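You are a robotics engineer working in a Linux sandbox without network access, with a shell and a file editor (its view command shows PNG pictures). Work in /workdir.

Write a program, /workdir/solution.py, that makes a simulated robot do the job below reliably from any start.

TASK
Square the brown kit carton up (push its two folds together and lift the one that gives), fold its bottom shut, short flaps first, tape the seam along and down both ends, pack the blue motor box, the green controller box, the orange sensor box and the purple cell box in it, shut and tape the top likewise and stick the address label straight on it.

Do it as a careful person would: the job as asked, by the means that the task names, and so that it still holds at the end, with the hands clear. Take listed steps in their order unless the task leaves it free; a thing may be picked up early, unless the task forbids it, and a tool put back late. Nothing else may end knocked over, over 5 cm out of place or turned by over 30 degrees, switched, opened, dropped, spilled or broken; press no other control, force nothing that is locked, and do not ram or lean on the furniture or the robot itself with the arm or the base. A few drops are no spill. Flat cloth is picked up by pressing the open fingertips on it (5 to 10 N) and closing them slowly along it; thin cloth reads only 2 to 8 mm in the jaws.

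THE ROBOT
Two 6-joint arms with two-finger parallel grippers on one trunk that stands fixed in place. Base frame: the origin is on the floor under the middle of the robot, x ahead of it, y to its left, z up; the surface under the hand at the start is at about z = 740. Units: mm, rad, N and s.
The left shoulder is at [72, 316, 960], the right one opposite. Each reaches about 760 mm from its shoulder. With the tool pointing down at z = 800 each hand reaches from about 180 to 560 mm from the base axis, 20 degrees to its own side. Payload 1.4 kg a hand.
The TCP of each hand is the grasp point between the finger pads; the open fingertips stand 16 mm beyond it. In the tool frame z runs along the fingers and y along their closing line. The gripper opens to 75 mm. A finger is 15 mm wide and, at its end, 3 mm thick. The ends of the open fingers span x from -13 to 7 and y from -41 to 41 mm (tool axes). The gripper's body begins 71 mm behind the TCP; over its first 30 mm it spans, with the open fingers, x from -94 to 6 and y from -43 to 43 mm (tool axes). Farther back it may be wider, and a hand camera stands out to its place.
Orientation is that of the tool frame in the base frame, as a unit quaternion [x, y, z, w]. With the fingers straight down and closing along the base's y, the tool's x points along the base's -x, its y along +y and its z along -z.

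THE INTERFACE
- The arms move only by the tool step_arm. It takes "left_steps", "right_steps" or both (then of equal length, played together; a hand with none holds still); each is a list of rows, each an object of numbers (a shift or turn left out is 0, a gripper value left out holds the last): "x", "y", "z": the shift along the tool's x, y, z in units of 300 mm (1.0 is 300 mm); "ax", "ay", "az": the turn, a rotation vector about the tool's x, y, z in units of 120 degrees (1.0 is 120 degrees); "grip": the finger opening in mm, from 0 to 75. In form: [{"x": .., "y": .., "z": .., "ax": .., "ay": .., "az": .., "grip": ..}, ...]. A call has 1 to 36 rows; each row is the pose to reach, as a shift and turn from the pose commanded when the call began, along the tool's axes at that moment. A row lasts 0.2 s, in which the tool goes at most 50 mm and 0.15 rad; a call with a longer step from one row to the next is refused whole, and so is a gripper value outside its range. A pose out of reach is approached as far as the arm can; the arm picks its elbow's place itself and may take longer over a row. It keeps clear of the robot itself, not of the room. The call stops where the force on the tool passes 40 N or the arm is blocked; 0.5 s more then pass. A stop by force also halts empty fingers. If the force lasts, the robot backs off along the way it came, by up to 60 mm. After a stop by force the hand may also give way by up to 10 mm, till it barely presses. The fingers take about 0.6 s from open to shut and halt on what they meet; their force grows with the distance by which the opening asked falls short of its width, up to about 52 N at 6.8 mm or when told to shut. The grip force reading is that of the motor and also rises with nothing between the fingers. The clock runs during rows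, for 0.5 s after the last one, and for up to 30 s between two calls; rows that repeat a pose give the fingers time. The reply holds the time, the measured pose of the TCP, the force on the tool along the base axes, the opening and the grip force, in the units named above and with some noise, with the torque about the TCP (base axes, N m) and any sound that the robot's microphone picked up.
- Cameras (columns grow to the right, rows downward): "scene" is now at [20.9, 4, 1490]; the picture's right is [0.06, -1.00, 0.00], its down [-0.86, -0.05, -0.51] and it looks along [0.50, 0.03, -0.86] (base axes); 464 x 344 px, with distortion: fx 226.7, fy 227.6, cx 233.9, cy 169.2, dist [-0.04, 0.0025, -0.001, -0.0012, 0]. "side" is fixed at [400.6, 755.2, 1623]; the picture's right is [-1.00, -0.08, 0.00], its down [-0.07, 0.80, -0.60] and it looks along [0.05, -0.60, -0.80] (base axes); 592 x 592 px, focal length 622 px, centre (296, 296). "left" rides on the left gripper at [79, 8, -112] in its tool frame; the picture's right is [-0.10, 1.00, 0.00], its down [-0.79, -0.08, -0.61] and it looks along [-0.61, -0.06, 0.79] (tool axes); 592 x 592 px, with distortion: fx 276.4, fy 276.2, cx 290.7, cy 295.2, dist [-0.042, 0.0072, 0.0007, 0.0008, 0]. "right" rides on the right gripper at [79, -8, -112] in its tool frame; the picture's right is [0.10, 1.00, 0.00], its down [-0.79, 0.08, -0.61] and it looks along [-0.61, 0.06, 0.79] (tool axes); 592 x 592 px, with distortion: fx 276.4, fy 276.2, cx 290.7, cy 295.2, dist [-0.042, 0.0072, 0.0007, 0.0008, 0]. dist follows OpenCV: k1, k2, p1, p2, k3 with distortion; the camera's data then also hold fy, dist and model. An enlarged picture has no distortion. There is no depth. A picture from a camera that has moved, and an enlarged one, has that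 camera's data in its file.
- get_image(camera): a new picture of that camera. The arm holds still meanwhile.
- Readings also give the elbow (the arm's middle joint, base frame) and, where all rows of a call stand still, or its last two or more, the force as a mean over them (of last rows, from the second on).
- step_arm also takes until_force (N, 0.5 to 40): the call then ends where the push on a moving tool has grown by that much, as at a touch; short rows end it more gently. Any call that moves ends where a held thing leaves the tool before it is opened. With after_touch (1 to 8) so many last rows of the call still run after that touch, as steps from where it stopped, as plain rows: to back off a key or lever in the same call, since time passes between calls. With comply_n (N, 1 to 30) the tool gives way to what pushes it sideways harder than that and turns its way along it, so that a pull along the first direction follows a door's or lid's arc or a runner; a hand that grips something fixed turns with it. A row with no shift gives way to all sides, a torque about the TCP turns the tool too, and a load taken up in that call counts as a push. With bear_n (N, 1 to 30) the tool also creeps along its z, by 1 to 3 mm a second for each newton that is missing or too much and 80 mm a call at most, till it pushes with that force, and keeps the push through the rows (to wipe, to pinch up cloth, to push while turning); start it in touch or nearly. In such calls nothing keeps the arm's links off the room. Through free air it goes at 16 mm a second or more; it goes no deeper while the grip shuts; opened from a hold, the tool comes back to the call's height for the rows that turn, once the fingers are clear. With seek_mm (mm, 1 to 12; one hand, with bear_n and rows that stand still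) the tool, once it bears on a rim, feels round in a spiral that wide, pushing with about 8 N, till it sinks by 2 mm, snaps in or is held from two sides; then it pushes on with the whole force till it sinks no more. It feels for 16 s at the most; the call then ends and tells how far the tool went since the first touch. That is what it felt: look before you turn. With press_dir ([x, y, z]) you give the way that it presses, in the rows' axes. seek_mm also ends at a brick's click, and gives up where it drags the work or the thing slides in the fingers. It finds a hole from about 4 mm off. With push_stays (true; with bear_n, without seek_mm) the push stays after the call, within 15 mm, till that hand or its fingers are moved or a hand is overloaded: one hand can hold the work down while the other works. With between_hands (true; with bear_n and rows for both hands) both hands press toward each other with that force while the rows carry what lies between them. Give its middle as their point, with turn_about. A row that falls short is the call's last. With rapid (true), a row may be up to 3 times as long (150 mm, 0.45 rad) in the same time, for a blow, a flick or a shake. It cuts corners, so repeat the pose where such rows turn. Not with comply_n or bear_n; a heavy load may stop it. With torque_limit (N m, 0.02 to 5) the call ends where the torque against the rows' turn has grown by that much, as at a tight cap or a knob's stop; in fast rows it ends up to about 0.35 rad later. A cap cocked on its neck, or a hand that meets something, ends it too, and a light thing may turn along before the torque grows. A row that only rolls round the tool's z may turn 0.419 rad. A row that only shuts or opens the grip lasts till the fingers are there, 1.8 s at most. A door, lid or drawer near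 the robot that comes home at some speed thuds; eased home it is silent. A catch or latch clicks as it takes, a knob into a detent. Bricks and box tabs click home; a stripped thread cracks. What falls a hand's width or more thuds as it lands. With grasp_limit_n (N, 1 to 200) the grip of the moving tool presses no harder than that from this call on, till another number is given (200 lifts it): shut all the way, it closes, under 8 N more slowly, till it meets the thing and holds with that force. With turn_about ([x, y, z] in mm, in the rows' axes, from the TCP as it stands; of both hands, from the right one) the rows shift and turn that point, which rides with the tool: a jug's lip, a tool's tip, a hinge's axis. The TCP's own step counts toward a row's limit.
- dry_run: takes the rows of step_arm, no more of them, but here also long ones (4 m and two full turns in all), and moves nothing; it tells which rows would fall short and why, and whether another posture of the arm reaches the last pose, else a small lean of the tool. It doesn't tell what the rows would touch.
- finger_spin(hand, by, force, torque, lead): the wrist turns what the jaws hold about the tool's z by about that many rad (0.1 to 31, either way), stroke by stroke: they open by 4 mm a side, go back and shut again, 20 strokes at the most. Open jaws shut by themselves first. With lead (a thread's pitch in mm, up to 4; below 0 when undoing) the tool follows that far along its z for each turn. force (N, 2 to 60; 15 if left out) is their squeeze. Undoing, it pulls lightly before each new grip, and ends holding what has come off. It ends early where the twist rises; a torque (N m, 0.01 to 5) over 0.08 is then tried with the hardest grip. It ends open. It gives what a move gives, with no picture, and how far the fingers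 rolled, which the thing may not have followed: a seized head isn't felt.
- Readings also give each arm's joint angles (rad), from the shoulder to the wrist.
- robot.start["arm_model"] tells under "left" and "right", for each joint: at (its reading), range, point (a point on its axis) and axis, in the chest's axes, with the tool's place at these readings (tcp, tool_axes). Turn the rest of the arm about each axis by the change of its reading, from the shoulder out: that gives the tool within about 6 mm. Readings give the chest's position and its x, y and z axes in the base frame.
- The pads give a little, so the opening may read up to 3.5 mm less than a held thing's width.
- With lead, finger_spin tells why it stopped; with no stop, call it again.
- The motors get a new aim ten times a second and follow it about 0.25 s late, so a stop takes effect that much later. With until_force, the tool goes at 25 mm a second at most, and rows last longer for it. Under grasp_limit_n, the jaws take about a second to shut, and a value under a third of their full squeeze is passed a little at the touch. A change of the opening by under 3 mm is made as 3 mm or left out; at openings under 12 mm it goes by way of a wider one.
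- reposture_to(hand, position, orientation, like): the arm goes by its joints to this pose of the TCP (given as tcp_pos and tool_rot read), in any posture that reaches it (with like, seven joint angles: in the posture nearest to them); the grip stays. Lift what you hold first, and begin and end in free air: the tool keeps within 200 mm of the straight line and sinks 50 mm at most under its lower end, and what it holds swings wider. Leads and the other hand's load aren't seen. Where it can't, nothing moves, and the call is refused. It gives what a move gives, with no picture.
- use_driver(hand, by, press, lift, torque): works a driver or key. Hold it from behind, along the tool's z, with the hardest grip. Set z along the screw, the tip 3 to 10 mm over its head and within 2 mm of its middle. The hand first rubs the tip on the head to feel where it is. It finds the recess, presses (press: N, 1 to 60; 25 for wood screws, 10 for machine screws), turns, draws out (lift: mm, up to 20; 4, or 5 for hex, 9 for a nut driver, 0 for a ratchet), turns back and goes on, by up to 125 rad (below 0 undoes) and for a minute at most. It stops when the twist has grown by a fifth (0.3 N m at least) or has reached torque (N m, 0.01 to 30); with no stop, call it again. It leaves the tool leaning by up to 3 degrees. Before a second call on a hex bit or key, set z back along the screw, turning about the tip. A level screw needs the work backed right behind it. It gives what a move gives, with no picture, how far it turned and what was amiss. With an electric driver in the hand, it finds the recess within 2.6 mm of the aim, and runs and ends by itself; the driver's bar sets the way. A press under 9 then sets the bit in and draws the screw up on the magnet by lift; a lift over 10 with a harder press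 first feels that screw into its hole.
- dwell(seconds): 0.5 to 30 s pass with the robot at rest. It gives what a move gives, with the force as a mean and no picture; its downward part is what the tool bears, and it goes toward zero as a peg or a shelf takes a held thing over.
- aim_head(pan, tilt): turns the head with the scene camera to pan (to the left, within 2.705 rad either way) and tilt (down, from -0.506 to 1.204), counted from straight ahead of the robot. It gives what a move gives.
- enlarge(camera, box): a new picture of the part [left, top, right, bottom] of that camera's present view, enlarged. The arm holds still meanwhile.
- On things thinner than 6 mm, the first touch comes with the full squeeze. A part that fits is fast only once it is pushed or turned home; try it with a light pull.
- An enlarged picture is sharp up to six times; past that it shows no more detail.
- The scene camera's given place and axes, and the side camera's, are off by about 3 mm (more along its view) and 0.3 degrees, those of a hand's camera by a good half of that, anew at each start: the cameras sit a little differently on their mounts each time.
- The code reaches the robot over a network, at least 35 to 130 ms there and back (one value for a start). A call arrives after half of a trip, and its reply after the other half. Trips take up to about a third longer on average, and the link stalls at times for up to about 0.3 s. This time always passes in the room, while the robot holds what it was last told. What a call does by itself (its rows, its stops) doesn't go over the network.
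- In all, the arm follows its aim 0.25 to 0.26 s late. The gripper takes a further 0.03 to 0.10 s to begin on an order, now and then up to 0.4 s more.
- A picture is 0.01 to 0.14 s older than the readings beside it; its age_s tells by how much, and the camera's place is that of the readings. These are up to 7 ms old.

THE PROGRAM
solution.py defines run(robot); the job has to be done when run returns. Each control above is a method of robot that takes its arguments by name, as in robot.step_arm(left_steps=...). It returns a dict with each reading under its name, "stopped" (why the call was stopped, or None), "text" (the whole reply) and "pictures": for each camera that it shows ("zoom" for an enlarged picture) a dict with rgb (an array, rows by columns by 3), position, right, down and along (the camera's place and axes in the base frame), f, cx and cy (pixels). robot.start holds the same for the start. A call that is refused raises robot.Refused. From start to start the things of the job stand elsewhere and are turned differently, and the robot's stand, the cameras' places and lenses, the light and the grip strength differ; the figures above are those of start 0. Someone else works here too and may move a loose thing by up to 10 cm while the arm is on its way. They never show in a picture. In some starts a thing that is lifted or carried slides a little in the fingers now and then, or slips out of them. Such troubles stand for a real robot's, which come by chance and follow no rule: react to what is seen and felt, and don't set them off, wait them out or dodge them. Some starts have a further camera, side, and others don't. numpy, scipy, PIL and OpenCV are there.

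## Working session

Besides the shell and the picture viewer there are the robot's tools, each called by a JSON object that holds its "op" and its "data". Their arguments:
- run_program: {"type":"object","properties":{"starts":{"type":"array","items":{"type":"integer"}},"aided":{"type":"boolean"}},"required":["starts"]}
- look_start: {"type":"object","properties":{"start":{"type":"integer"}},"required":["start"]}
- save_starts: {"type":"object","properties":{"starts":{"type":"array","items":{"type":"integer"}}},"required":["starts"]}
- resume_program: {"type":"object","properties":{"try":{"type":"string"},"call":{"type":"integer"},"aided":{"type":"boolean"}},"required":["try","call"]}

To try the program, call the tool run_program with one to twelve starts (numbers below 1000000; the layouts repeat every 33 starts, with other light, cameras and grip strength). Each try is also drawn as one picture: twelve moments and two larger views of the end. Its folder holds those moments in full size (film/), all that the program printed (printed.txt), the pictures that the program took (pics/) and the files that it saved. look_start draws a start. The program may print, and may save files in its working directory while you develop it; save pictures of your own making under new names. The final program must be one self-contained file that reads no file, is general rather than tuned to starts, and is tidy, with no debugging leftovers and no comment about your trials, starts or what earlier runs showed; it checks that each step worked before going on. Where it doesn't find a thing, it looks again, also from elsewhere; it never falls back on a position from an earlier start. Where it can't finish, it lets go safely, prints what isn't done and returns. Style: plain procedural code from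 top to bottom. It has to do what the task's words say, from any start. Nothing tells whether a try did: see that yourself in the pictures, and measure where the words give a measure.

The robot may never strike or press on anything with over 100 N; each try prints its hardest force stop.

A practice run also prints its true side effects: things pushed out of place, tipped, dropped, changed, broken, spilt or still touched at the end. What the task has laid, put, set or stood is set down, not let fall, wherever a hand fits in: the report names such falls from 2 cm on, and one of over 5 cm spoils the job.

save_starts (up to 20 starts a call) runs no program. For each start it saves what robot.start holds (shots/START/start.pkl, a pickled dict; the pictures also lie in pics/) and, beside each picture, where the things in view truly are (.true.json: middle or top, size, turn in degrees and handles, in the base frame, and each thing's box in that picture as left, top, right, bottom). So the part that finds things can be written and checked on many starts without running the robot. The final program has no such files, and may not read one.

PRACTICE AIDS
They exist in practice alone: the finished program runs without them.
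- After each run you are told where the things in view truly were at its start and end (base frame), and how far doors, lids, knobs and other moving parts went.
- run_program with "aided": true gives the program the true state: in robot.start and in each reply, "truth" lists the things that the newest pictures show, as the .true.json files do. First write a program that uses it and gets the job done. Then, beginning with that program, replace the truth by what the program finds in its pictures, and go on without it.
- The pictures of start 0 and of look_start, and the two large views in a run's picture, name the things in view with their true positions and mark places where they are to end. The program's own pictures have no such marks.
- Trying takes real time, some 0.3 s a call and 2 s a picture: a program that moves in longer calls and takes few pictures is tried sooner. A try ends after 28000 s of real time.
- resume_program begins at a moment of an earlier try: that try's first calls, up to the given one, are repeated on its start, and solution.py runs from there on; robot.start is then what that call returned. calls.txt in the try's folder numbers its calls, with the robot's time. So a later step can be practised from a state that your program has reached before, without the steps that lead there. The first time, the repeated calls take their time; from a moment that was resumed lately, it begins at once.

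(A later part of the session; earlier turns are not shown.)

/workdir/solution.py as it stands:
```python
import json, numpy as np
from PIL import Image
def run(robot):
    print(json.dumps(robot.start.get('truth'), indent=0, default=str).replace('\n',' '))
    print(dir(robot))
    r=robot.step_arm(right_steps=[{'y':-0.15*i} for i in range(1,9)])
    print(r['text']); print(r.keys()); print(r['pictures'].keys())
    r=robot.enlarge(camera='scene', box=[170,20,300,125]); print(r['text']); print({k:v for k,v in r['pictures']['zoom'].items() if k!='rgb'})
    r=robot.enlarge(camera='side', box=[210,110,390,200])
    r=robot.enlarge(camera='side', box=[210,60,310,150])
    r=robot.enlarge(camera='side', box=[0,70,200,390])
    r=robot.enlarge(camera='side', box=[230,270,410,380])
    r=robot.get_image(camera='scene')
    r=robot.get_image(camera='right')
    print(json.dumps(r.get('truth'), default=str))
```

View /workdir/v/m0.png

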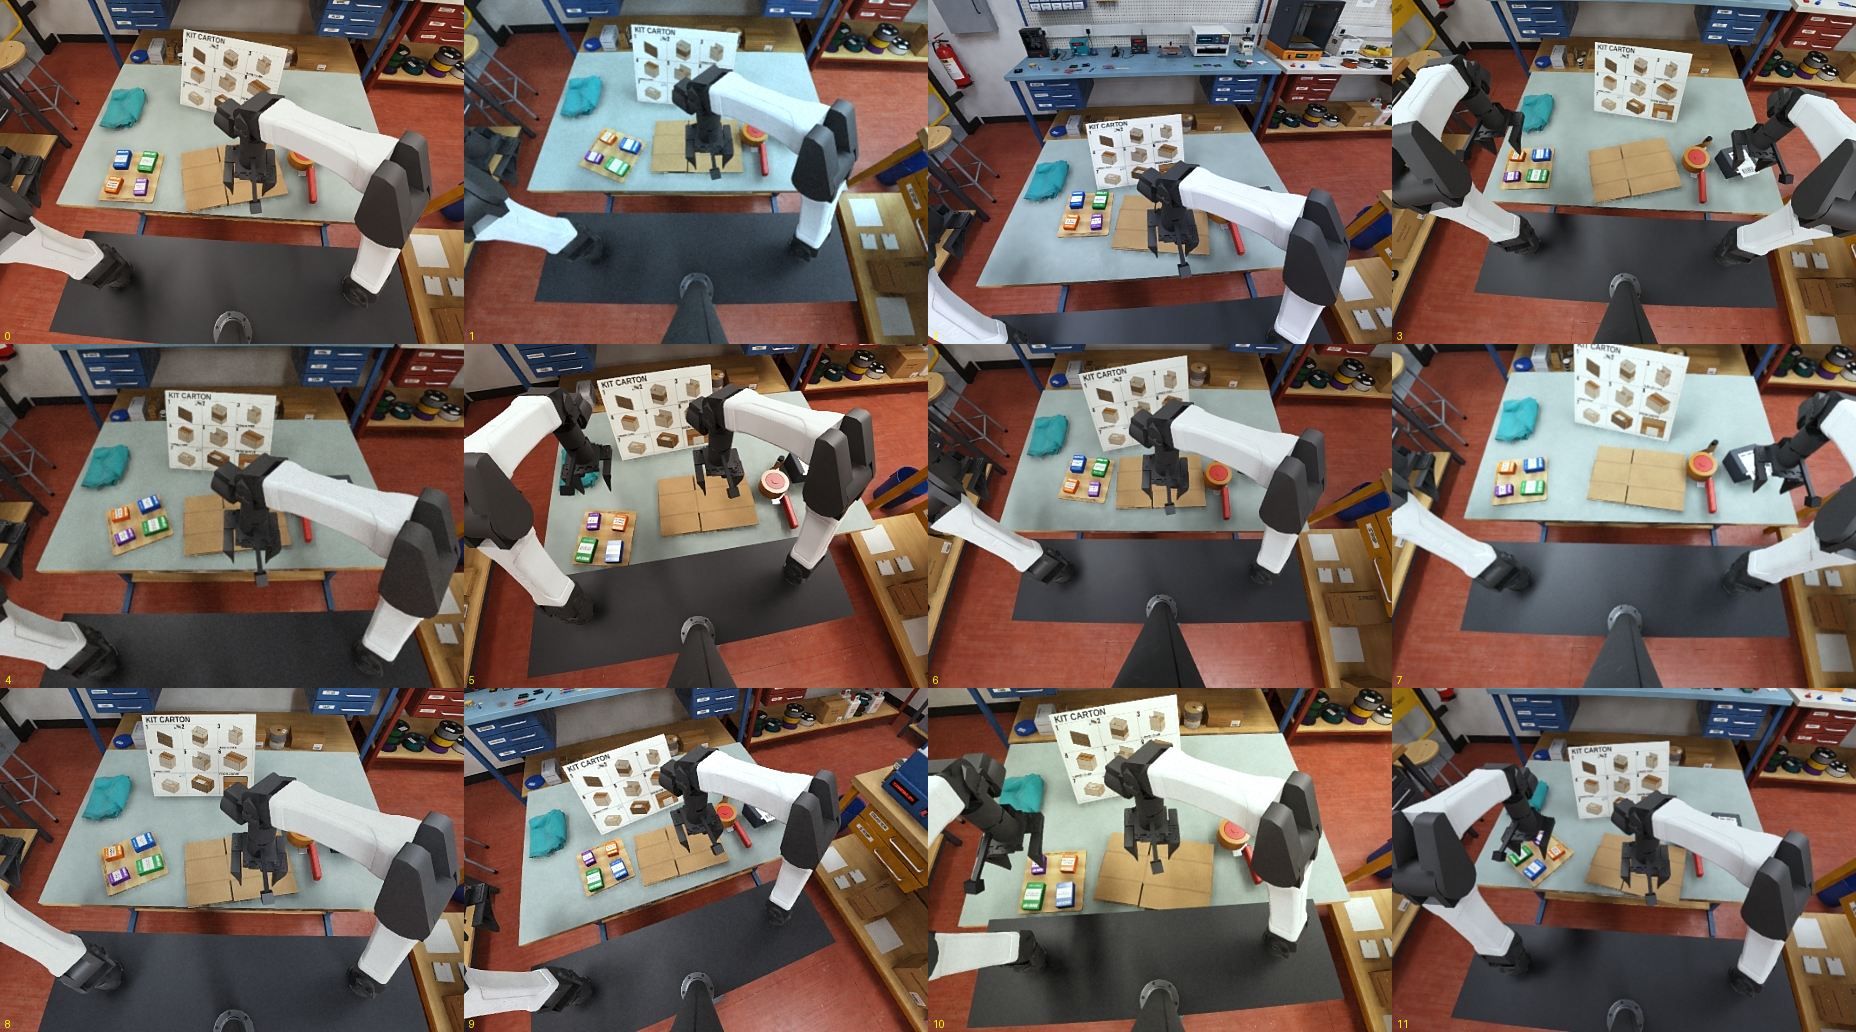

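View /workdir/v/m1.png

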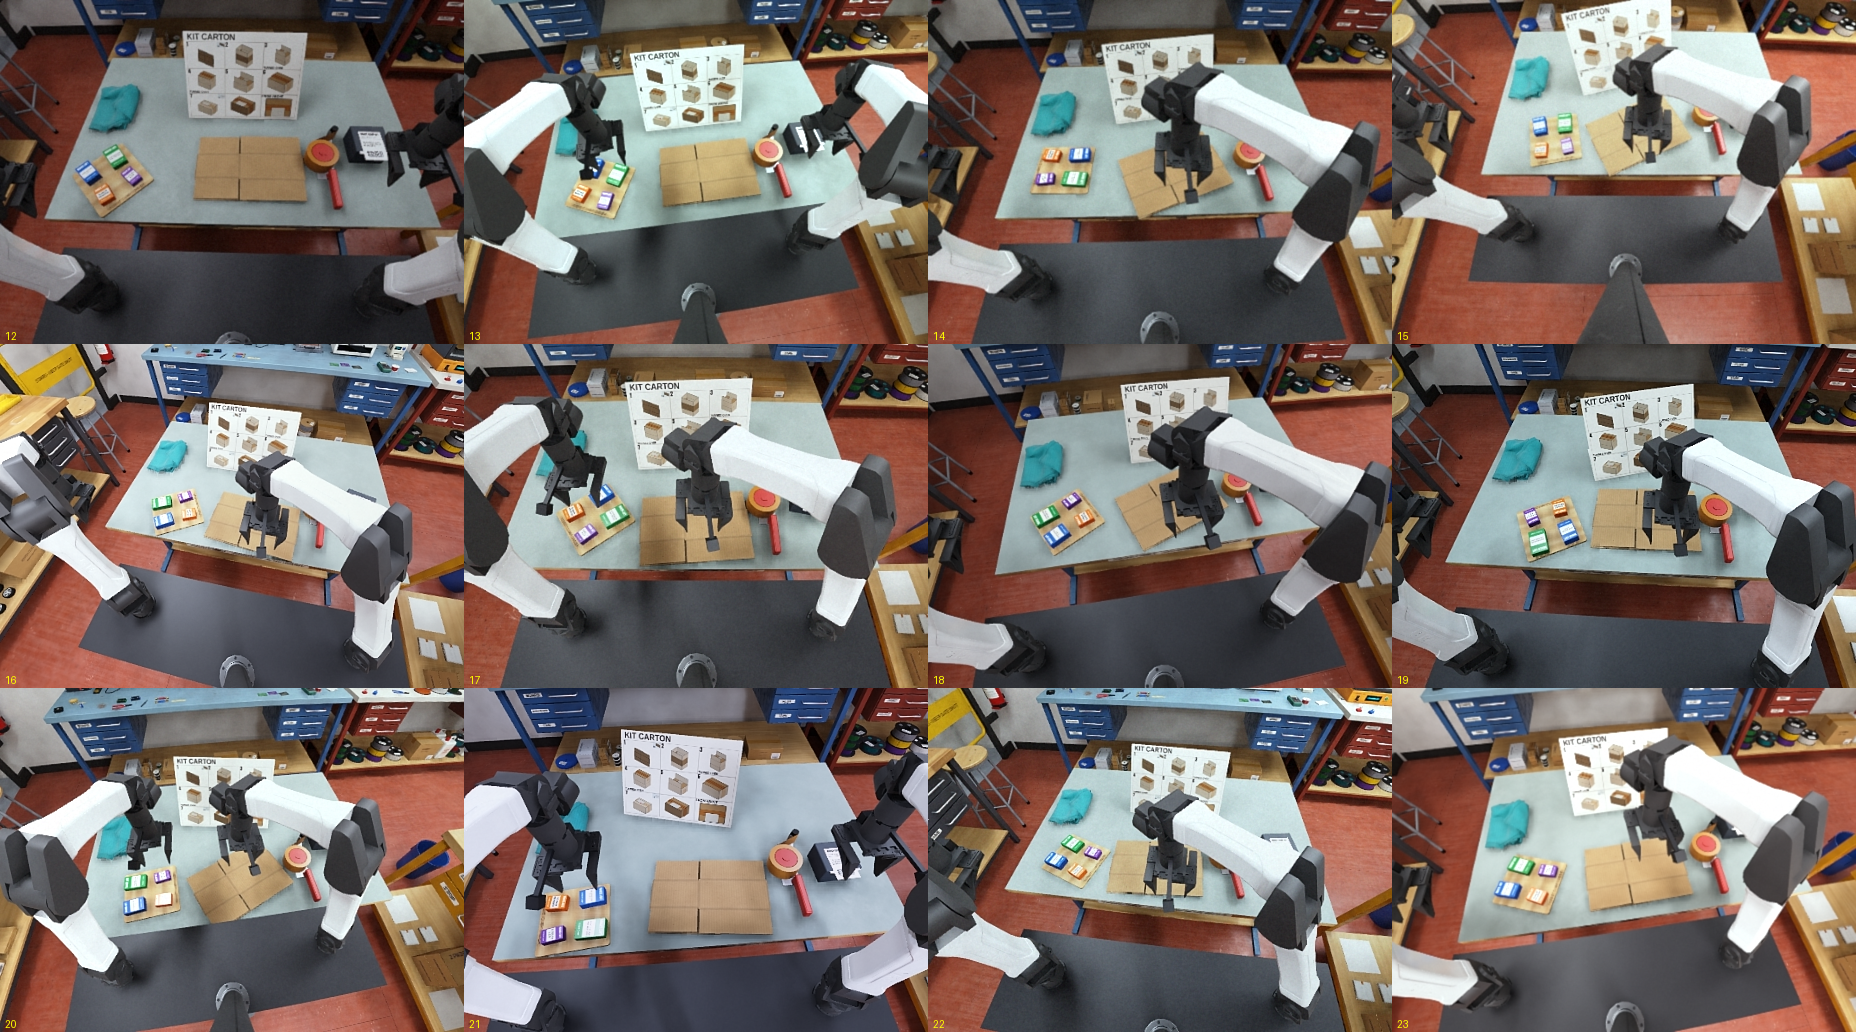

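View /workdir/v/m2.png

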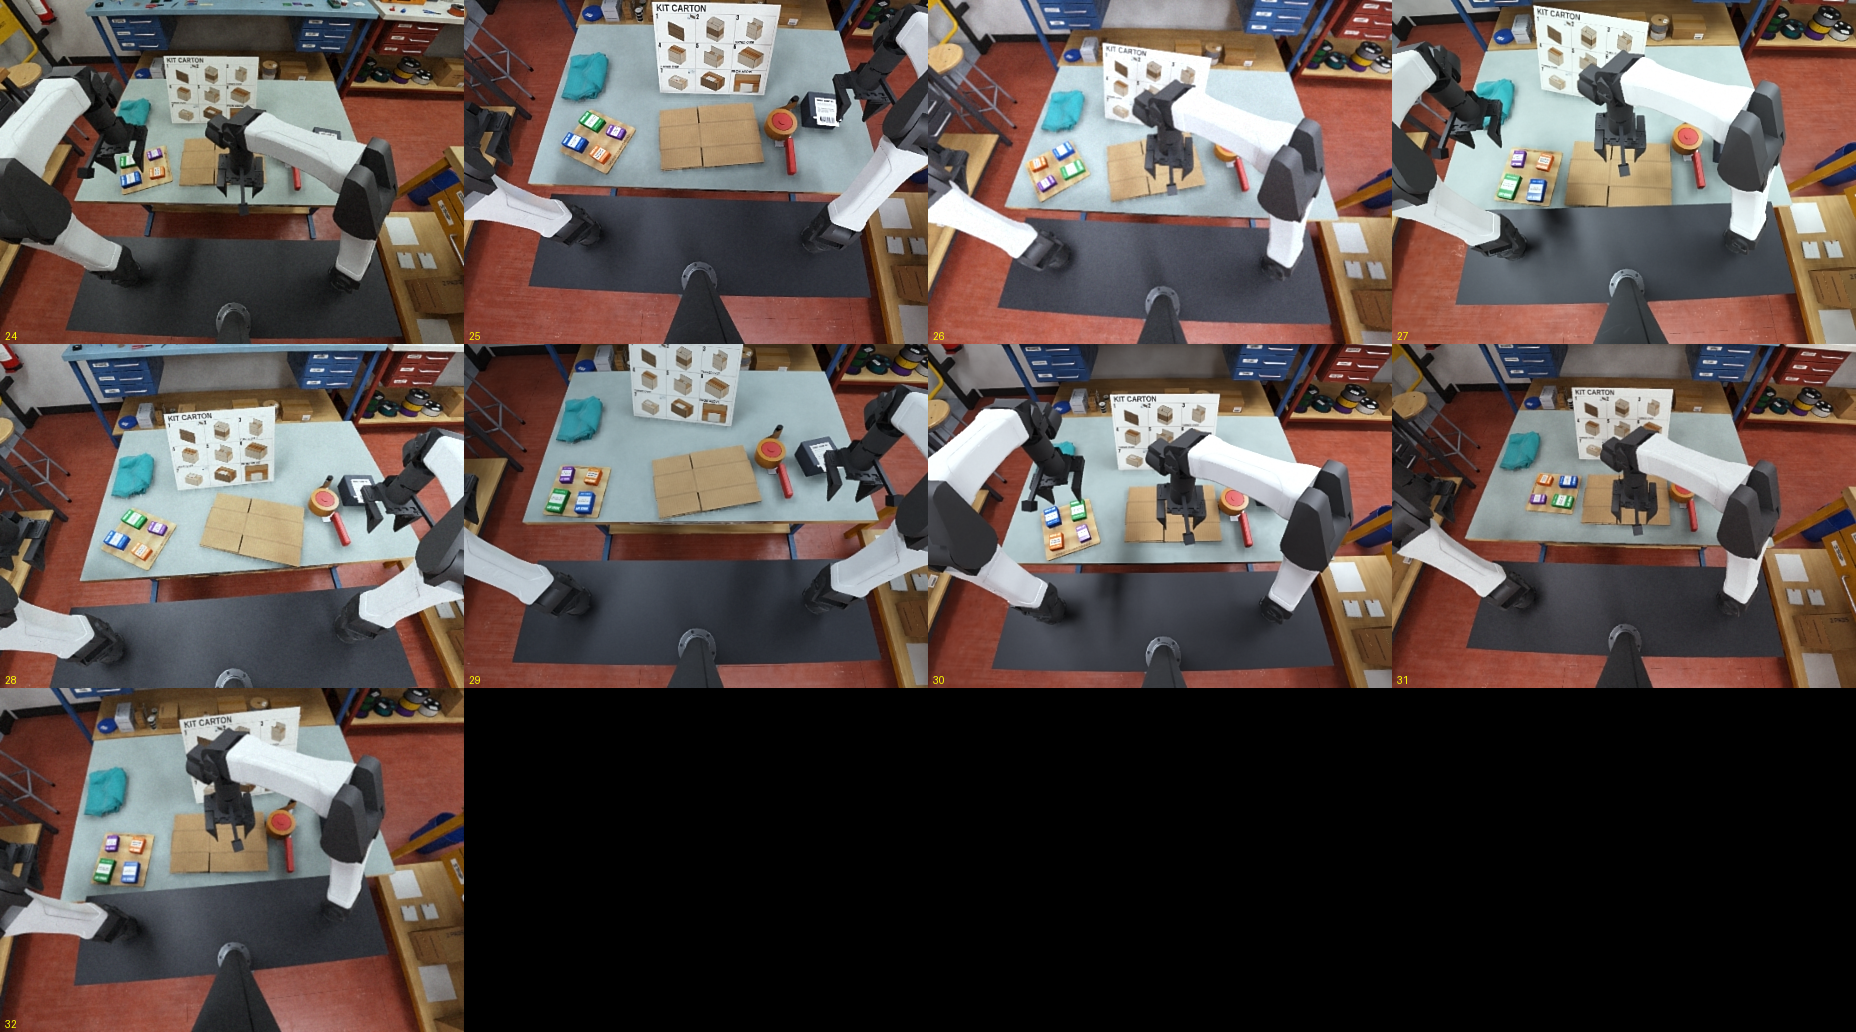

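```bash
cd /workdir; pip list 2>/dev/null | head -50; which gcc g++ cc; python3 --version; cat > /tmp/k.py <<'E'
import pickle, numpy as np
from scipy.spatial.transform import Rotation as Ro
np.set_printoptions(precision=3,suppress=True,linewidth=150)
for s in (0,1,5):
  d=pickle.load(open(f'/workdir/shots/{s}/start.pkl','rb'))
  for h in ('left','right'):
    m=d['arm_model'][h]
    P=np.array(m['point']);A=np.array(m['axis']);q=np.array(m['at']);t=np.array(m['tcp']);R=np.array(m['tool_axes']).T
    # back to zero
    for i in range(7):
        if not A[i].any(): continue
        r=Ro.from_rotvec(-q[i]*A[i]/np.linalg.norm(A[i])).as_matrix()
        P[i+1:]=(P[i+1:]-P[i])@r.T+P[i];A[i+1:]=A[i+1:]@r.T;t=r@(t-P[i])+P[i];R=r@R
    print(s,h);print(np.c_[P,A]);print(t,R.T.ravel(), d['chest position'])
E
python3 /tmp/k.py
```

```text
Python 3.13.15
0 left
[[ 60.    300.    -40.9     0.      0.     -1.   ]
 [ 80.02  300.007   0.      0.      1.      0.   ]
 [ 80.02  300.007   0.      0.      0.      0.   ]
 [ 80.031 299.99  264.044   0.      1.     -0.   ]
 [ 20.082 299.915 509.018   0.      1.      0.   ]
 [-19.407 299.972 583.035  -1.      0.     -0.   ]
 [ 20.082 264.681 583.06    0.      1.      0.   ]]
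[ 64.017 133.744 583.113] [ 1. -0.  0. -0. -0.  1. -0. -1. -0.] [0.1, -0.1, 959.9]
0 right
[[  60.    -300.     -40.9      0.       0.       1.   ]
 [  79.958 -299.98     0.       0.       1.       0.   ]
 [  79.958 -299.98     0.       0.       0.       0.   ]
 [  80.003 -299.985  263.998    0.       1.      -0.   ]
 [  19.936 -299.989  509.031    0.       1.      -0.   ]
 [ -19.548 -300.004  583.072    1.      -0.       0.   ]
 [  19.991 -264.748  583.107    0.       1.       0.   ]]
[  64.047 -133.733  583.066] [ 1. -0.  0.  0. -0. -1.  0.  1.  0.] [0.1, -0.1, 959.9]
1 left
[[ 60.    300.    -40.9     0.      0.     -1.   ]
 [ 80.032 299.944  -0.     -0.      1.      0.   ]
 [ 80.032 299.944  -0.      0.      0.      0.   ]
 [ 79.976 299.927 264.019  -0.      1.     -0.   ]
 [ 19.932 299.976 509.061  -0.      1.     -0.   ]
 [-19.572 299.988 583.121  -1.     -0.     -0.   ]
 [ 19.973 264.746 583.144  -0.      1.      0.   ]]
[ 63.91  133.71  583.132] [ 1.  0. -0.  0. -0.  1.  0. -1. -0.] [0.3, 0.1, 960.0]
1 right
[[  60.    -300.     -40.9      0.       0.       1.   ]
 [  80.026 -299.939    0.      -0.       1.       0.   ]
 [  80.026 -299.939    0.       0.       0.       0.   ]
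 [  80.003 -299.998  264.001   -0.       1.      -0.   ]
 [  20.019 -299.992  509.022   -0.       1.      -0.   ]
 [ -19.41  -300.011  582.979    1.       0.       0.   ]
 [  20.08  -264.664  582.984   -0.       1.       0.   ]]
[  64.082 -133.661  582.967] [ 1.  0.  0.  0.  0. -1. -0.  1.  0.] [0.3, 0.1, 960.0]
5 left
[[ 60.    300.    -40.9     0.      0.     -1.   ]
 [ 80.004 300.005   0.     -0.      1.      0.   ]
 [ 80.004 300.005   0.      0.      0.      0.   ]
 [ 79.972 299.995 263.998  -0.      1.      0.   ]
 [ 19.996 299.962 509.103  -0.      1.     -0.   ]
 [-19.468 300.048 583.132  -1.      0.      0.   ]
 [ 20.054 264.77  583.116   0.      1.      0.   ]]
[ 64.087 133.747 583.115] [ 1. -0.  0. -0. -0.  1. -0. -1. -0.] [0.1, -0.0, 960.0]
5 right
[[  60.    -300.     -40.9      0.       0.       1.   ]
 [  80.034 -300.005    0.       0.       1.       0.   ]
 [  80.034 -300.005    0.       0.       0.       0.   ]
 [  80.033 -300.017  263.984    0.       1.      -0.   ]
 [  20.066 -299.983  508.998    0.       1.       0.   ]
 [ -19.483 -299.971  582.957    1.      -0.      -0.   ]
 [  20.07  -264.628  582.97    -0.       1.      -0.   ]]
[  64.083 -133.662  583.011] [ 1. -0. -0.  0. -0. -1. -0.  1. -0.] [0.1, -0.0, 960.0]which: no gcc in (/usr/local/sbin:/usr/local/bin:/usr/sbin:/usr/bin:/sbin:/bin)
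which: no g++ in (/usr/local/sbin:/usr/local/bin:/usr/sbin:/usr/bin:/sbin:/bin)
which: no cc in (/usr/local/sbin:/usr/local/bin:/usr/sbin:/usr/bin:/sbin:/bin)
```

```bash
cd /workdir; mkdir -p src; cat > src/base.py <<'E'
import math
import numpy as np
import cv2
from scipy.spatial.transform import Rotation

HANDS = ("left", "right")
SIDE = {"left": 1.0, "right": -1.0}
TABLE = 740.0
X, Y, Z = np.eye(3)
S = {}


class Trouble(Exception):
    """A step that cannot be finished."""


# ---------------------------------------------------------------- geometry

def vec(*a):
    return np.array(a, float)


def unit(v):
    v = np.asarray(v, float)
    return v / np.linalg.norm(v)


def rot(axis, deg):
    return Rotation.from_rotvec(unit(axis) * math.radians(deg)).as_matrix()


def rotvec(R):
    return Rotation.from_matrix(R).as_rotvec()


def pose(p, R=np.eye(3)):
    T = np.eye(4)
    T[:3, :3] = R
    T[:3, 3] = p
    return T


def inv(T):
    return pose(-T[:3, :3].T @ T[:3, 3], T[:3, :3].T)


def at(T, p):
    return np.asarray(p, float) @ T[:3, :3].T + T[:3, 3]


def shifted(T, d):
    return pose(T[:3, 3] + np.asarray(d, float), T[:3, :3])


def turned(T, point, axis, deg):
    R = rot(axis, deg)
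    return pose(point + R @ (T[:3, 3] - point), R @ T[:3, :3])


def tool_axes(z, x):
    """Tool orientation with the fingers along z and the hand camera toward x."""
    z = unit(z)
    y = unit(np.cross(z, x))
    return np.column_stack([np.cross(y, z), y, z])


def blend(A, B, t):
    w = rotvec(A[:3, :3].T @ B[:3, :3])
    return pose(A[:3, 3] + t * (B[:3, 3] - A[:3, 3]), A[:3, :3] @ Rotation.from_rotvec(w * t).as_matrix())


def gap(A, B):
    return np.linalg.norm(A[:3, 3] - B[:3, 3]), np.linalg.norm(rotvec(A[:3, :3].T @ B[:3, :3]))


# ---------------------------------------------------------------- kinematics

LOW = vec(-2.583, -1.536, 0.035, -1.536, 0.035, -2.059)
HIGH = vec(3.019, 2.059, 3.054, 1.536, 3.107, 2.059)
WRIST = vec(-44.0, 0.0, -166.3)
UPPER, FORE, FORE_BEND, NECK = 264.0, math.hypot(60, 245), math.atan2(60, 245), 74.0


def chain(hand, q):
    """Points and axes of the six joints, and the tool pose, for joint angles q."""
    s = SIDE[hand]
    points = np.array([[60, 0, 919], [80, 0, 960], [80, 0, 1224], [20, 0, 1469], [20, 0, 1543], [20, 0, 1543.0]])
    points[:, 1] = 300 * s
    axes = np.array([-s * Z, Y, Y, Y, -s * X, Y])
    T = pose([64, 133.7 * s, 1543], np.column_stack([X, s * Z, -s * Y]))
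    for i in range(5, -1, -1):
        R = Rotation.from_rotvec(axes[i] * q[i]).as_matrix()
        points[i + 1:] = (points[i + 1:] - points[i]) @ R.T + points[i]
        axes[i + 1:] = axes[i + 1:] @ R.T
        T = pose(R @ (T[:3, 3] - points[i]) + points[i], R @ T[:3, :3])
    return points, axes, T


def joints_for(hand, T):
    """Joint angles for a tool pose and their least distance from a limit in rad (below 0: out of reach)."""
    s = SIDE[hand]
    w = at(T, WRIST) - vec(60, 300 * s, 960)
    swing = math.atan2(w[1], w[0])
    c, n = math.cos(swing), math.sin(swing)
    R = np.array([[c, n, 0], [-n, c, 0], [0, 0, 1]]) @ T[:3, :3]
    z = R[:, 2]
    q5 = math.acos(max(-1, min(1, -s * z[1])))
    pitch = math.atan2(z[0], z[2])
    if pitch < -1.0:
        pitch += 2 * math.pi
    out = math.hypot(w[0], w[1]) - 20 - NECK * math.sin(pitch)
    up = w[2] - NECK * math.cos(pitch)
    d = math.hypot(out, up)
    bend = math.acos(max(-1, min(1, (d * d - UPPER ** 2 - FORE ** 2) / (2 * UPPER * FORE))))
    q2 = math.atan2(out, up) - math.atan2(FORE * math.sin(bend), UPPER + FORE * math.cos(bend))
    q3 = bend + FORE_BEND
    ref = vec(math.cos(pitch), 0, -math.sin(pitch))
    q6 = math.atan2(-s * np.cross(ref, R[:, 0]) @ z, ref @ R[:, 0])
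    q = vec(-s * swing, q2, q3, pitch - q2 - q3, q5, q6)
    margin = min((q - LOW).min(), (HIGH - q).min(), (UPPER + FORE - d) / 150)
    return q, margin


# ---------------------------------------------------------------- robot calls

def begin(robot):
    S["robot"] = robot
    S["reply"] = robot.start
    S["aim"] = {h: read_pose(h) for h in HANDS}


def read_pose(hand):
    r = S["reply"]
    return pose(r[hand + "_tcp_pos"], Rotation.from_quat(r[hand + "_tool_rot"]).as_matrix())


def read_joints(hand):
    return np.delete(np.array(S["reply"][hand + "_joint angles"], float), 2)


def force(hand):
    return np.array(S["reply"][hand + "_wrist_force"], float)


def width(hand):
    return S["reply"][hand + "_width"]


def call(name, **args):
    r = getattr(S["robot"], name)(**args)
    if "left_tcp_pos" in r:
        S["reply"] = r
    return r


def row_for(start, T, grip):
    D = inv(start) @ T
    row = dict(zip(("x", "y", "z"), map(float, D[:3, 3] / 300)))
    row.update(zip(("ax", "ay", "az"), map(float, rotvec(D[:3, :3]) / math.radians(120))))
    if grip is not None:
        row["grip"] = float(grip)
    return row


def move(paths, speed=150.0, turn=0.6, grips=None, hold=0, **options):
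    """Takes the hands through their lists of commanded poses together; tells why it stopped, or None."""
    paths = {h: ([p] if isinstance(p, np.ndarray) and p.ndim == 2 else list(p)) for h, p in paths.items()}
    grips = grips or {}
    for h in grips:
        paths.setdefault(h, [S["aim"][h]])
    count = max(len(p) for p in paths.values())
    rows = {h: [] for h in paths}
    last = {h: S["aim"][h] for h in paths}
    for k in range(count):
        goal = {h: p[min(k, len(p) - 1)] for h, p in paths.items()}
        gaps = [gap(last[h], goal[h]) for h in paths]
        n = max(1, math.ceil(max(max(d / min(speed * 0.2, 48), a / min(turn * 0.2, 0.145)) for d, a in gaps) - 1e-6))
        for h in paths:
            rows[h] += [blend(last[h], goal[h], (i + 1) / n) for i in range(n)]
        last = goal
    for h in paths:
        rows[h] += [last[h]] * hold
    total = len(next(iter(rows.values())))
    first = 0
    while first < total:
        end = first + 1
        while end < min(total, first + 36) and all(gap(S["aim"][h], rows[h][end])[1] < 2.0 for h in rows):
            end += 1
        steps = {h + "_steps": [row_for(S["aim"][h], T, grips.get(h)) for T in rows[h][first:end]] for h in rows}
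        r = call("step_arm", **steps, **options)
        for h in rows:
            S["aim"][h] = rows[h][end - 1]
        if r["stopped"]:
            for h in rows:
                S["aim"][h] = read_pose(h)
            return r["stopped"]
        first = end
    return None
E
cat > src/dev.py <<'E'


# ---------------------------------------------------------------- development only
import pickle, os, json, copy
np.set_printoptions(precision=1, suppress=True, linewidth=170)
_call = call
DEV = {"n": 0}


def call(name, **args):
    r = _call(name, **args)
    DEV["n"] += 1
    DEV["truth"] = r.get("truth", DEV.get("truth"))
    return r


def mark(name):
    """Saves the program's state so that a try can be resumed here."""
    print(f"== mark {name} call {DEV['n']} t {S['reply']['t']}")
    st = {k: v for k, v in S.items() if k not in ("robot", "reply")}
    pickle.dump((DEV["n"], st), open(f"mark_{name}.pkl", "wb"))


def restore(robot, blob):
    import base64, zlib
    n, st = pickle.loads(zlib.decompress(base64.b64decode(blob)))
    S.update(st)
    S["robot"] = robot
    S["reply"] = robot.start
    DEV["n"] = n


def show(tag="", hands=HANDS):
    for h in hands:
        T, A = read_pose(h), S["aim"][h]
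        print(f"[{DEV['n']}] {tag} {h[0]} pos {T[:3,3]} off {T[:3,3]-A[:3,3]} roff {np.degrees(rotvec(T[:3,:3]@A[:3,:3].T))} F {force(h)} w {width(h)} ff {S['reply'][h+'_finger_force']} m {joints_for(h,A)[1]:.2f}", S["reply"]["stopped"] or "")


def snap(name, camera="side", centre=None, span=None):
    """Debug picture: the whole view, or an enlargement round a point (span in mm)."""
    from PIL import Image
    if centre is None:
        r = call("get_image", camera=camera)
        p = r["pictures"][camera]
    else:
        c = S.setdefault("devcams", {}).get(camera)
        if c is None or camera in HANDS:
            c = call("get_image", camera=camera)["pictures"][camera]
            c = S["devcams"][camera] = dict({k: v for k, v in c.items() if k != "rgb"}, shape=c["rgb"].shape)
        d = np.asarray(centre, float) - c["position"]
        z = d @ c["along"]
        u, v, half = c["cx"] + c["f"] * (d @ c["right"]) / z, c["cy"] + c["f"] * (d @ c["down"]) / z, c["f"] * span / z / 2
        H, W = c["shape"][:2]
        hv = half * H / W
        r = call("enlarge", camera=camera, box=[int(max(0, u - half)), int(max(0, v - hv)), int(min(W, u + half)), int(min(H, v + hv))])
        p = r["pictures"]["zoom"]
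    Image.fromarray(np.asarray(p["rgb"], np.uint8)).save(f"s{DEV['n']:04d}_{name}.png")
    return p


def truth(name=None):
    T = {t["name"].replace("brown kit ", ""): t for t in DEV.get("truth") or []}
    return T if name is None else T.get(name)


def tell(tag=""):
    T = truth()
    out = []
    for n, t in T.items():
        if "now" in t:
            out.append(f"{''.join(w[0] for w in n.split()[1:])}={t['now']:.0f}")
    c = T.get("carton")
    print(f"[{DEV['n']}] {tag} carton", c and (c["centre"], c["yaw"], c["tilt"]), " ".join(sorted(out)))
E
cat > mk.py <<'E'
#!/usr/bin/env python3
"""mk.py exp.py [try mark]: builds solution.py from src parts + an experiment; with a mark, embeds the saved state as BLOB."""
import sys, glob, base64, zlib, pickle, os
parts = [p for p in open('/workdir/src/ORDER').read().split()]
txt = ''.join(open('/workdir/src/' + p).read() for p in parts)
txt += open('/workdir/src/dev.py').read()
if len(sys.argv) > 2:
    d = glob.glob(f'/workdir/runs/{sys.argv[2]}*')[0]
    f = glob.glob(d + f'/**/mark_{sys.argv[3]}.pkl', recursive=True)[0]
    raw = open(f, 'rb').read()
    print('resume', os.path.basename(d), 'call', pickle.loads(raw)[0])
    txt += f'\nBLOB = {base64.b64encode(zlib.compress(raw))!r}\n'
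else:
    txt += '\nBLOB = None\n'
txt += '\n' + open(sys.argv[1]).read()
compile(txt, 'solution.py', 'exec')
open('/workdir/solution.py', 'w').write(txt)
E
chmod +x mk.py; echo base.py > src/ORDER
cat > sheet.py <<'E'
#!/usr/bin/env python3
"""sheet.py run [pattern] [cols] [size] [from] [to]: contact sheet of the snaps of a run -> v/a.png"""
import sys, glob, os
from PIL import Image, ImageDraw
d = glob.glob(f'/workdir/runs/{sys.argv[1]}*')[0]
pat = sys.argv[2] if len(sys.argv) > 2 else '*'
cols = int(sys.argv[3]) if len(sys.argv) > 3 else 4
size = int(sys.argv[4]) if len(sys.argv) > 4 else 400
fs = sorted(set(f for p in pat.split(',') for f in glob.glob(d + f'/**/s[0-9][0-9][0-9][0-9]_{p}.png', recursive=True)))
if len(sys.argv) > 5: fs = fs[int(sys.argv[5]):int(sys.argv[6])]
ims = [Image.open(f).convert('RGB') for f in fs]
h = max(int(size * i.height / i.width) for i in ims)
cols = min(cols, len(ims))
W = Image.new('RGB', (cols * size, h * ((len(ims) + cols - 1) // cols)))
for k, (f, im) in enumerate(zip(fs, ims)):
    im = im.resize((size, int(size * im.height / im.width)), Image.LANCZOS)
    D = ImageDraw.Draw(im); t = os.path.basename(f)[1:-4]; D.rectangle([0, 0, 6 * len(t) + 4, 12], fill='black'); D.text((2, 0), t, fill='yellow')
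    W.paste(im, (size * (k % cols), h * (k // cols)))
W.save('/workdir/v/a.png'); print(len(ims), W.size)
E
chmod +x sheet.py
cat > /tmp/t.py <<'E'
import pickle
exec(open('/workdir/src/base.py').read())
np.set_printoptions(precision=3,suppress=True)
for s in (0,3,7):
    S['reply']=pickle.load(open(f'/workdir/shots/{s}/start.pkl','rb'))
    for h in HANDS:
        q=read_joints(h); T=read_pose(h)
        print(gap(chain(h,q)[2],T), joints_for(h,T)[0]-q, joints_for(h,T)[1])
rng=np.random.default_rng(0); bad=0
for i in range(1000):
    h=HANDS[i%2]; q=rng.uniform(LOW,HIGH); q[2]=max(q[2],0.3)
    T=chain(h,q)[2]; q2,m=joints_for(h,T)
    if m>0 and max(gap(chain(h,q2)[2],T))>1e-4: bad+=1
print(bad)
E
python3 /tmp/t.py
mkdir -p exp; cat > exp/e1.py <<'E'
def cam_pose(hand, target, direction, dist, up):
    """tool pose that puts the hand camera looking along direction at target"""
    s = SIDE[hand]
    C = pose([79, 8*s, -112], np.column_stack([unit([-0.1*s,1,0]), unit([-0.79,-0.08*s,-0.61]), unit([-0.61,-0.06*s,0.79])]))
    C[:3,:3] = Rotation.from_matrix(C[:3,:3]).as_matrix()
    d = unit(direction)
    return d
def run(robot):
    begin(robot)
    print(os.getcwd(), os.listdir('.'), os.path.exists('/workdir/mk.py'))
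    g = vec(580,-240,770)
    for i,(p,z,x) in enumerate([((560,-240,900),(0.3,0,-1),(-1,0,0)), ((590,-130,830),(0.0,-0.2,-1),(0,1,0)), ((640,-200,860),(0.6,0,-1),(-1,0,0)), ((440,-240,860),(0.0,0,-1),(-1,0,0))]):
        T = pose(p, tool_axes(z,x))
        print(joints_for('right',T))
        if joints_for('right',T)[1] < 0: continue
        move({'right': [shifted(T,[0,0,60]),T]}, hold=2)
        show('look',['right'])
        snap(f'r{i}', 'right')
        snap(f'z{i}', 'right', g, 200)
        snap(f'side{i}', 'side', np.array(p)+vec(0,0,70), 400)
        move({'right': shifted(T,[0,0,60])})
E
./mk.py exp/e1.py
```

```text
(np.float64(0.25086983844275795), np.float64(0.00255105114065419)) [ 0.001  0.001 -0.001  0.001  0.003  0.001] 0.17041559768922898
(np.float64(0.340778924434692), np.float64(0.001398065330661503)) [ 0.     0.    -0.001  0.001 -0.001 -0.001] 0.22809975839468688
(np.float64(0.1581697189049236), np.float64(0.0010951381354293755)) [ 0.001 -0.001  0.001 -0.001  0.    -0.   ] 0.14785499587978612
(np.float64(0.35239239952015555), np.float64(0.002071078386536124)) [ 0.     0.    -0.002  0.001  0.     0.002] 0.3151531197632369
(np.float64(0.43484988820034004), np.float64(0.001344765077631313)) [ 0.    -0.    -0.001  0.     0.     0.   ] 0.23594139908329348
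(np.float64(0.2553522755479646), np.float64(0.001282815607376411)) [ 0.     0.     0.    -0.001 -0.001  0.001] 0.32164822543666927
0
```

{"op": "run_program", "data": {"starts": [0]}}

```text
start 0: the program ran to its end; ended at 12 s after 19 calls; force stops 0; side effects: none; picture: runs/004_start0/film.png
truly, at the start (base frame, mm): brown kit carton middle [423.0, 109.0, 742.0], turned -75.0 degrees; blue motor box middle [461.0, 458.0, 762.0], turned -86.0 degrees; brown kit carton inside top [380.0, 98.0, 818.0], turned -75.0 degrees; green controller box middle [460.0, 358.0, 759.0], turned -93.0 degrees; orange sensor box middle [353.0, 456.0, 760.0], turned -95.0 degrees; purple cell box middle [353.0, 356.0, 759.0], turned -84.0 degrees; address label middle [563.0, -391.0, 815.0], turned -100.0 degrees; brown kit carton back bottom flap middle [375.0, -59.0, 751.0], turned to 0.0 degrees (shut 90.0, open 0.0); brown kit carton front bottom flap middle [337.0, 86.0, 742.0], turned to 0.0 degrees (shut 90.0, open 0.0); brown kit carton left bottom flap middle [332.0, 121.0, 748.0], turned to 0.0 degrees (shut 90.0, open 0.0); brown kit carton back wall middle [461.0, -36.0, 751.0], turned to 178.0 degrees (shut 90.0, open 0.0); brown kit carton left wall middle [414.0, 143.0, 748.0], turned to 2.0 degrees (shut 90.0, open 0.0); brown kit carton back top flap middle [547.0, -14.0, 751.0], turned to 0.0 degrees (shut 90.0, open 0.0); brown kit carton front top flap middle [509.0, 131.0, 742.0], turned to 0.0 degrees (shut 90.0, open 0.0); order board middle [404.0, 407.0, 744.0], turned -89.0 degrees; brown kit carton left top flap middle [496.0, 164.0, 748.0], turned to 0.0 degrees (shut 90.0, open 0.0)
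truly, at the end (base frame, mm): brown kit carton middle [423.0, 109.0, 742.0], turned -75.0 degrees; blue motor box middle [461.0, 458.0, 762.0], turned -86.0 degrees; brown kit carton inside top [380.0, 98.0, 818.0], turned -75.0 degrees; green controller box middle [460.0, 358.0, 759.0], turned -93.0 degrees; orange sensor box middle [353.0, 456.0, 760.0], turned -95.0 degrees; purple cell box middle [353.0, 356.0, 759.0], turned -84.0 degrees; address label middle [563.0, -391.0, 815.0], turned -100.0 degrees; red tape gun middle [482.0, -240.0, 769.0], turned -2.0 degrees; label feeder middle [589.0, -395.0, 777.0], turned -100.0 degrees; brown kit carton right bottom flap middle [388.0, -92.0, 744.0], turned to -0.0 degrees (shut 90.0, open 0.0); brown kit carton right wall middle [470.0, -70.0, 744.0], turned to 2.0 degrees (shut 90.0, open 0.0); brown kit carton back bottom flap middle [375.0, -59.0, 751.0], turned to 0.0 degrees (shut 90.0, open 0.0); brown kit carton back wall middle [461.0, -36.0, 751.0], turned to 178.0 degrees (shut 90.0, open 0.0); brown kit carton right top flap middle [552.0, -49.0, 744.0], turned to -0.0 degrees (shut 90.0, open 0.0); brown kit carton back top flap middle [547.0, -14.0, 751.0], turned to 0.0 degrees (shut 90.0, open 0.0); order board middle [404.0, 407.0, 744.0], turned -89.0 degrees
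truly, parts that move: brown kit carton back bottom flap turns from 90 (shut) to 0 (open) degrees: 0 at the start, 0 to 0 on the way, 0 at the end; brown kit carton front bottom flap turns from 90 (shut) to 0 (open) degrees: 0 at the start, 0 to 0 on the way, 0 at the end; brown kit carton left bottom flap turns from 90 (shut) to 0 (open) degrees: 0 at the start, 0 to 0 on the way, 0 at the end; brown kit carton back wall turns from 90 (shut) to 0 (open) degrees: 178 at the start, 178 to 178 on the way, 178 at the end; brown kit carton left wall turns from 90 (shut) to 0 (open) degrees: 2 at the start, 2 to 2 on the way, 2 at the end; brown kit carton back top flap turns from 90 (shut) to 0 (open) degrees: 0 at the start, 0 to 0 on the way, 0 at the end; brown kit carton front top flap turns from 90 (shut) to 0 (open) degrees: 0 at the start, 0 to 0 on the way, 0 at the end; brown kit carton left top flap turns from 90 (shut) to 0 (open) degrees: 0 at the start, 0 to 0 on the way, 0 at the end
/workdir/runs/004_start0 ['.link', 'solution.py', 'printed.txt', 'pics'] True
(array([0.1, 0.9, 0.9, 1.1, 1.6, 0.1]), 0.16094946760966158)
[1] look r pos [ 558.8 -239.1  897. ] off [-1.2  0.9 -3. ] roff [-0.2  0.5 -0.4] F [ 0.   0.2 -0.5] w 75.1 ff 0.0 m 0.16 
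(array([0.3, 1.4, 0.2, 1.6, 1.8, 1.9]), -0.22512591999113055)
(array([0.2, 1.1, 0.7, 0.8, 1.7, 0.2]), 0.10299827694129779)
[8] look r pos [ 567.5 -236.4  961.4] off [-72.5 -36.4 101.4] roff [ 0.1 12.  -0.1] F [-0.8  0.3  0.3] w 75.1 ff 0.0 m 0.10 
(array([0.1, 0.7, 1.4, 1.1, 1.6, 0.1]), np.float64(0.4700013850893221))
[14] look r pos [ 452.7 -257.8  971.2] off [ 12.7 -17.8 111.2] roff [-0.3 -0.6 -0.2] F [-0.2  1.1 -1. ] w 75.1 ff 0.0 m 0.47
```

```bash
cd /workdir; cat runs/004_start0/calls.txt | tr '\n' ';'; ./sheet.py 004 '*' 3 592
```

```text
1 4.0 s step_arm;2 4.1 s get_image;3 4.4 s get_image;4 4.4 s enlarge;5 4.7 s get_image;6 4.8 s enlarge;7 6.2 s step_arm;8 7.0 s step_arm;9 7.0 s get_image;10 7.4 s get_image;11 7.4 s enlarge;12 7.8 s enlarge;13 8.9 s step_arm;14 10.4 s step_arm;15 10.5 s get_image;16 10.9 s get_image;17 10.9 s enlarge;18 11.3 s enlarge;19 12.3 s step_arm;9 (1776, 1776)
```

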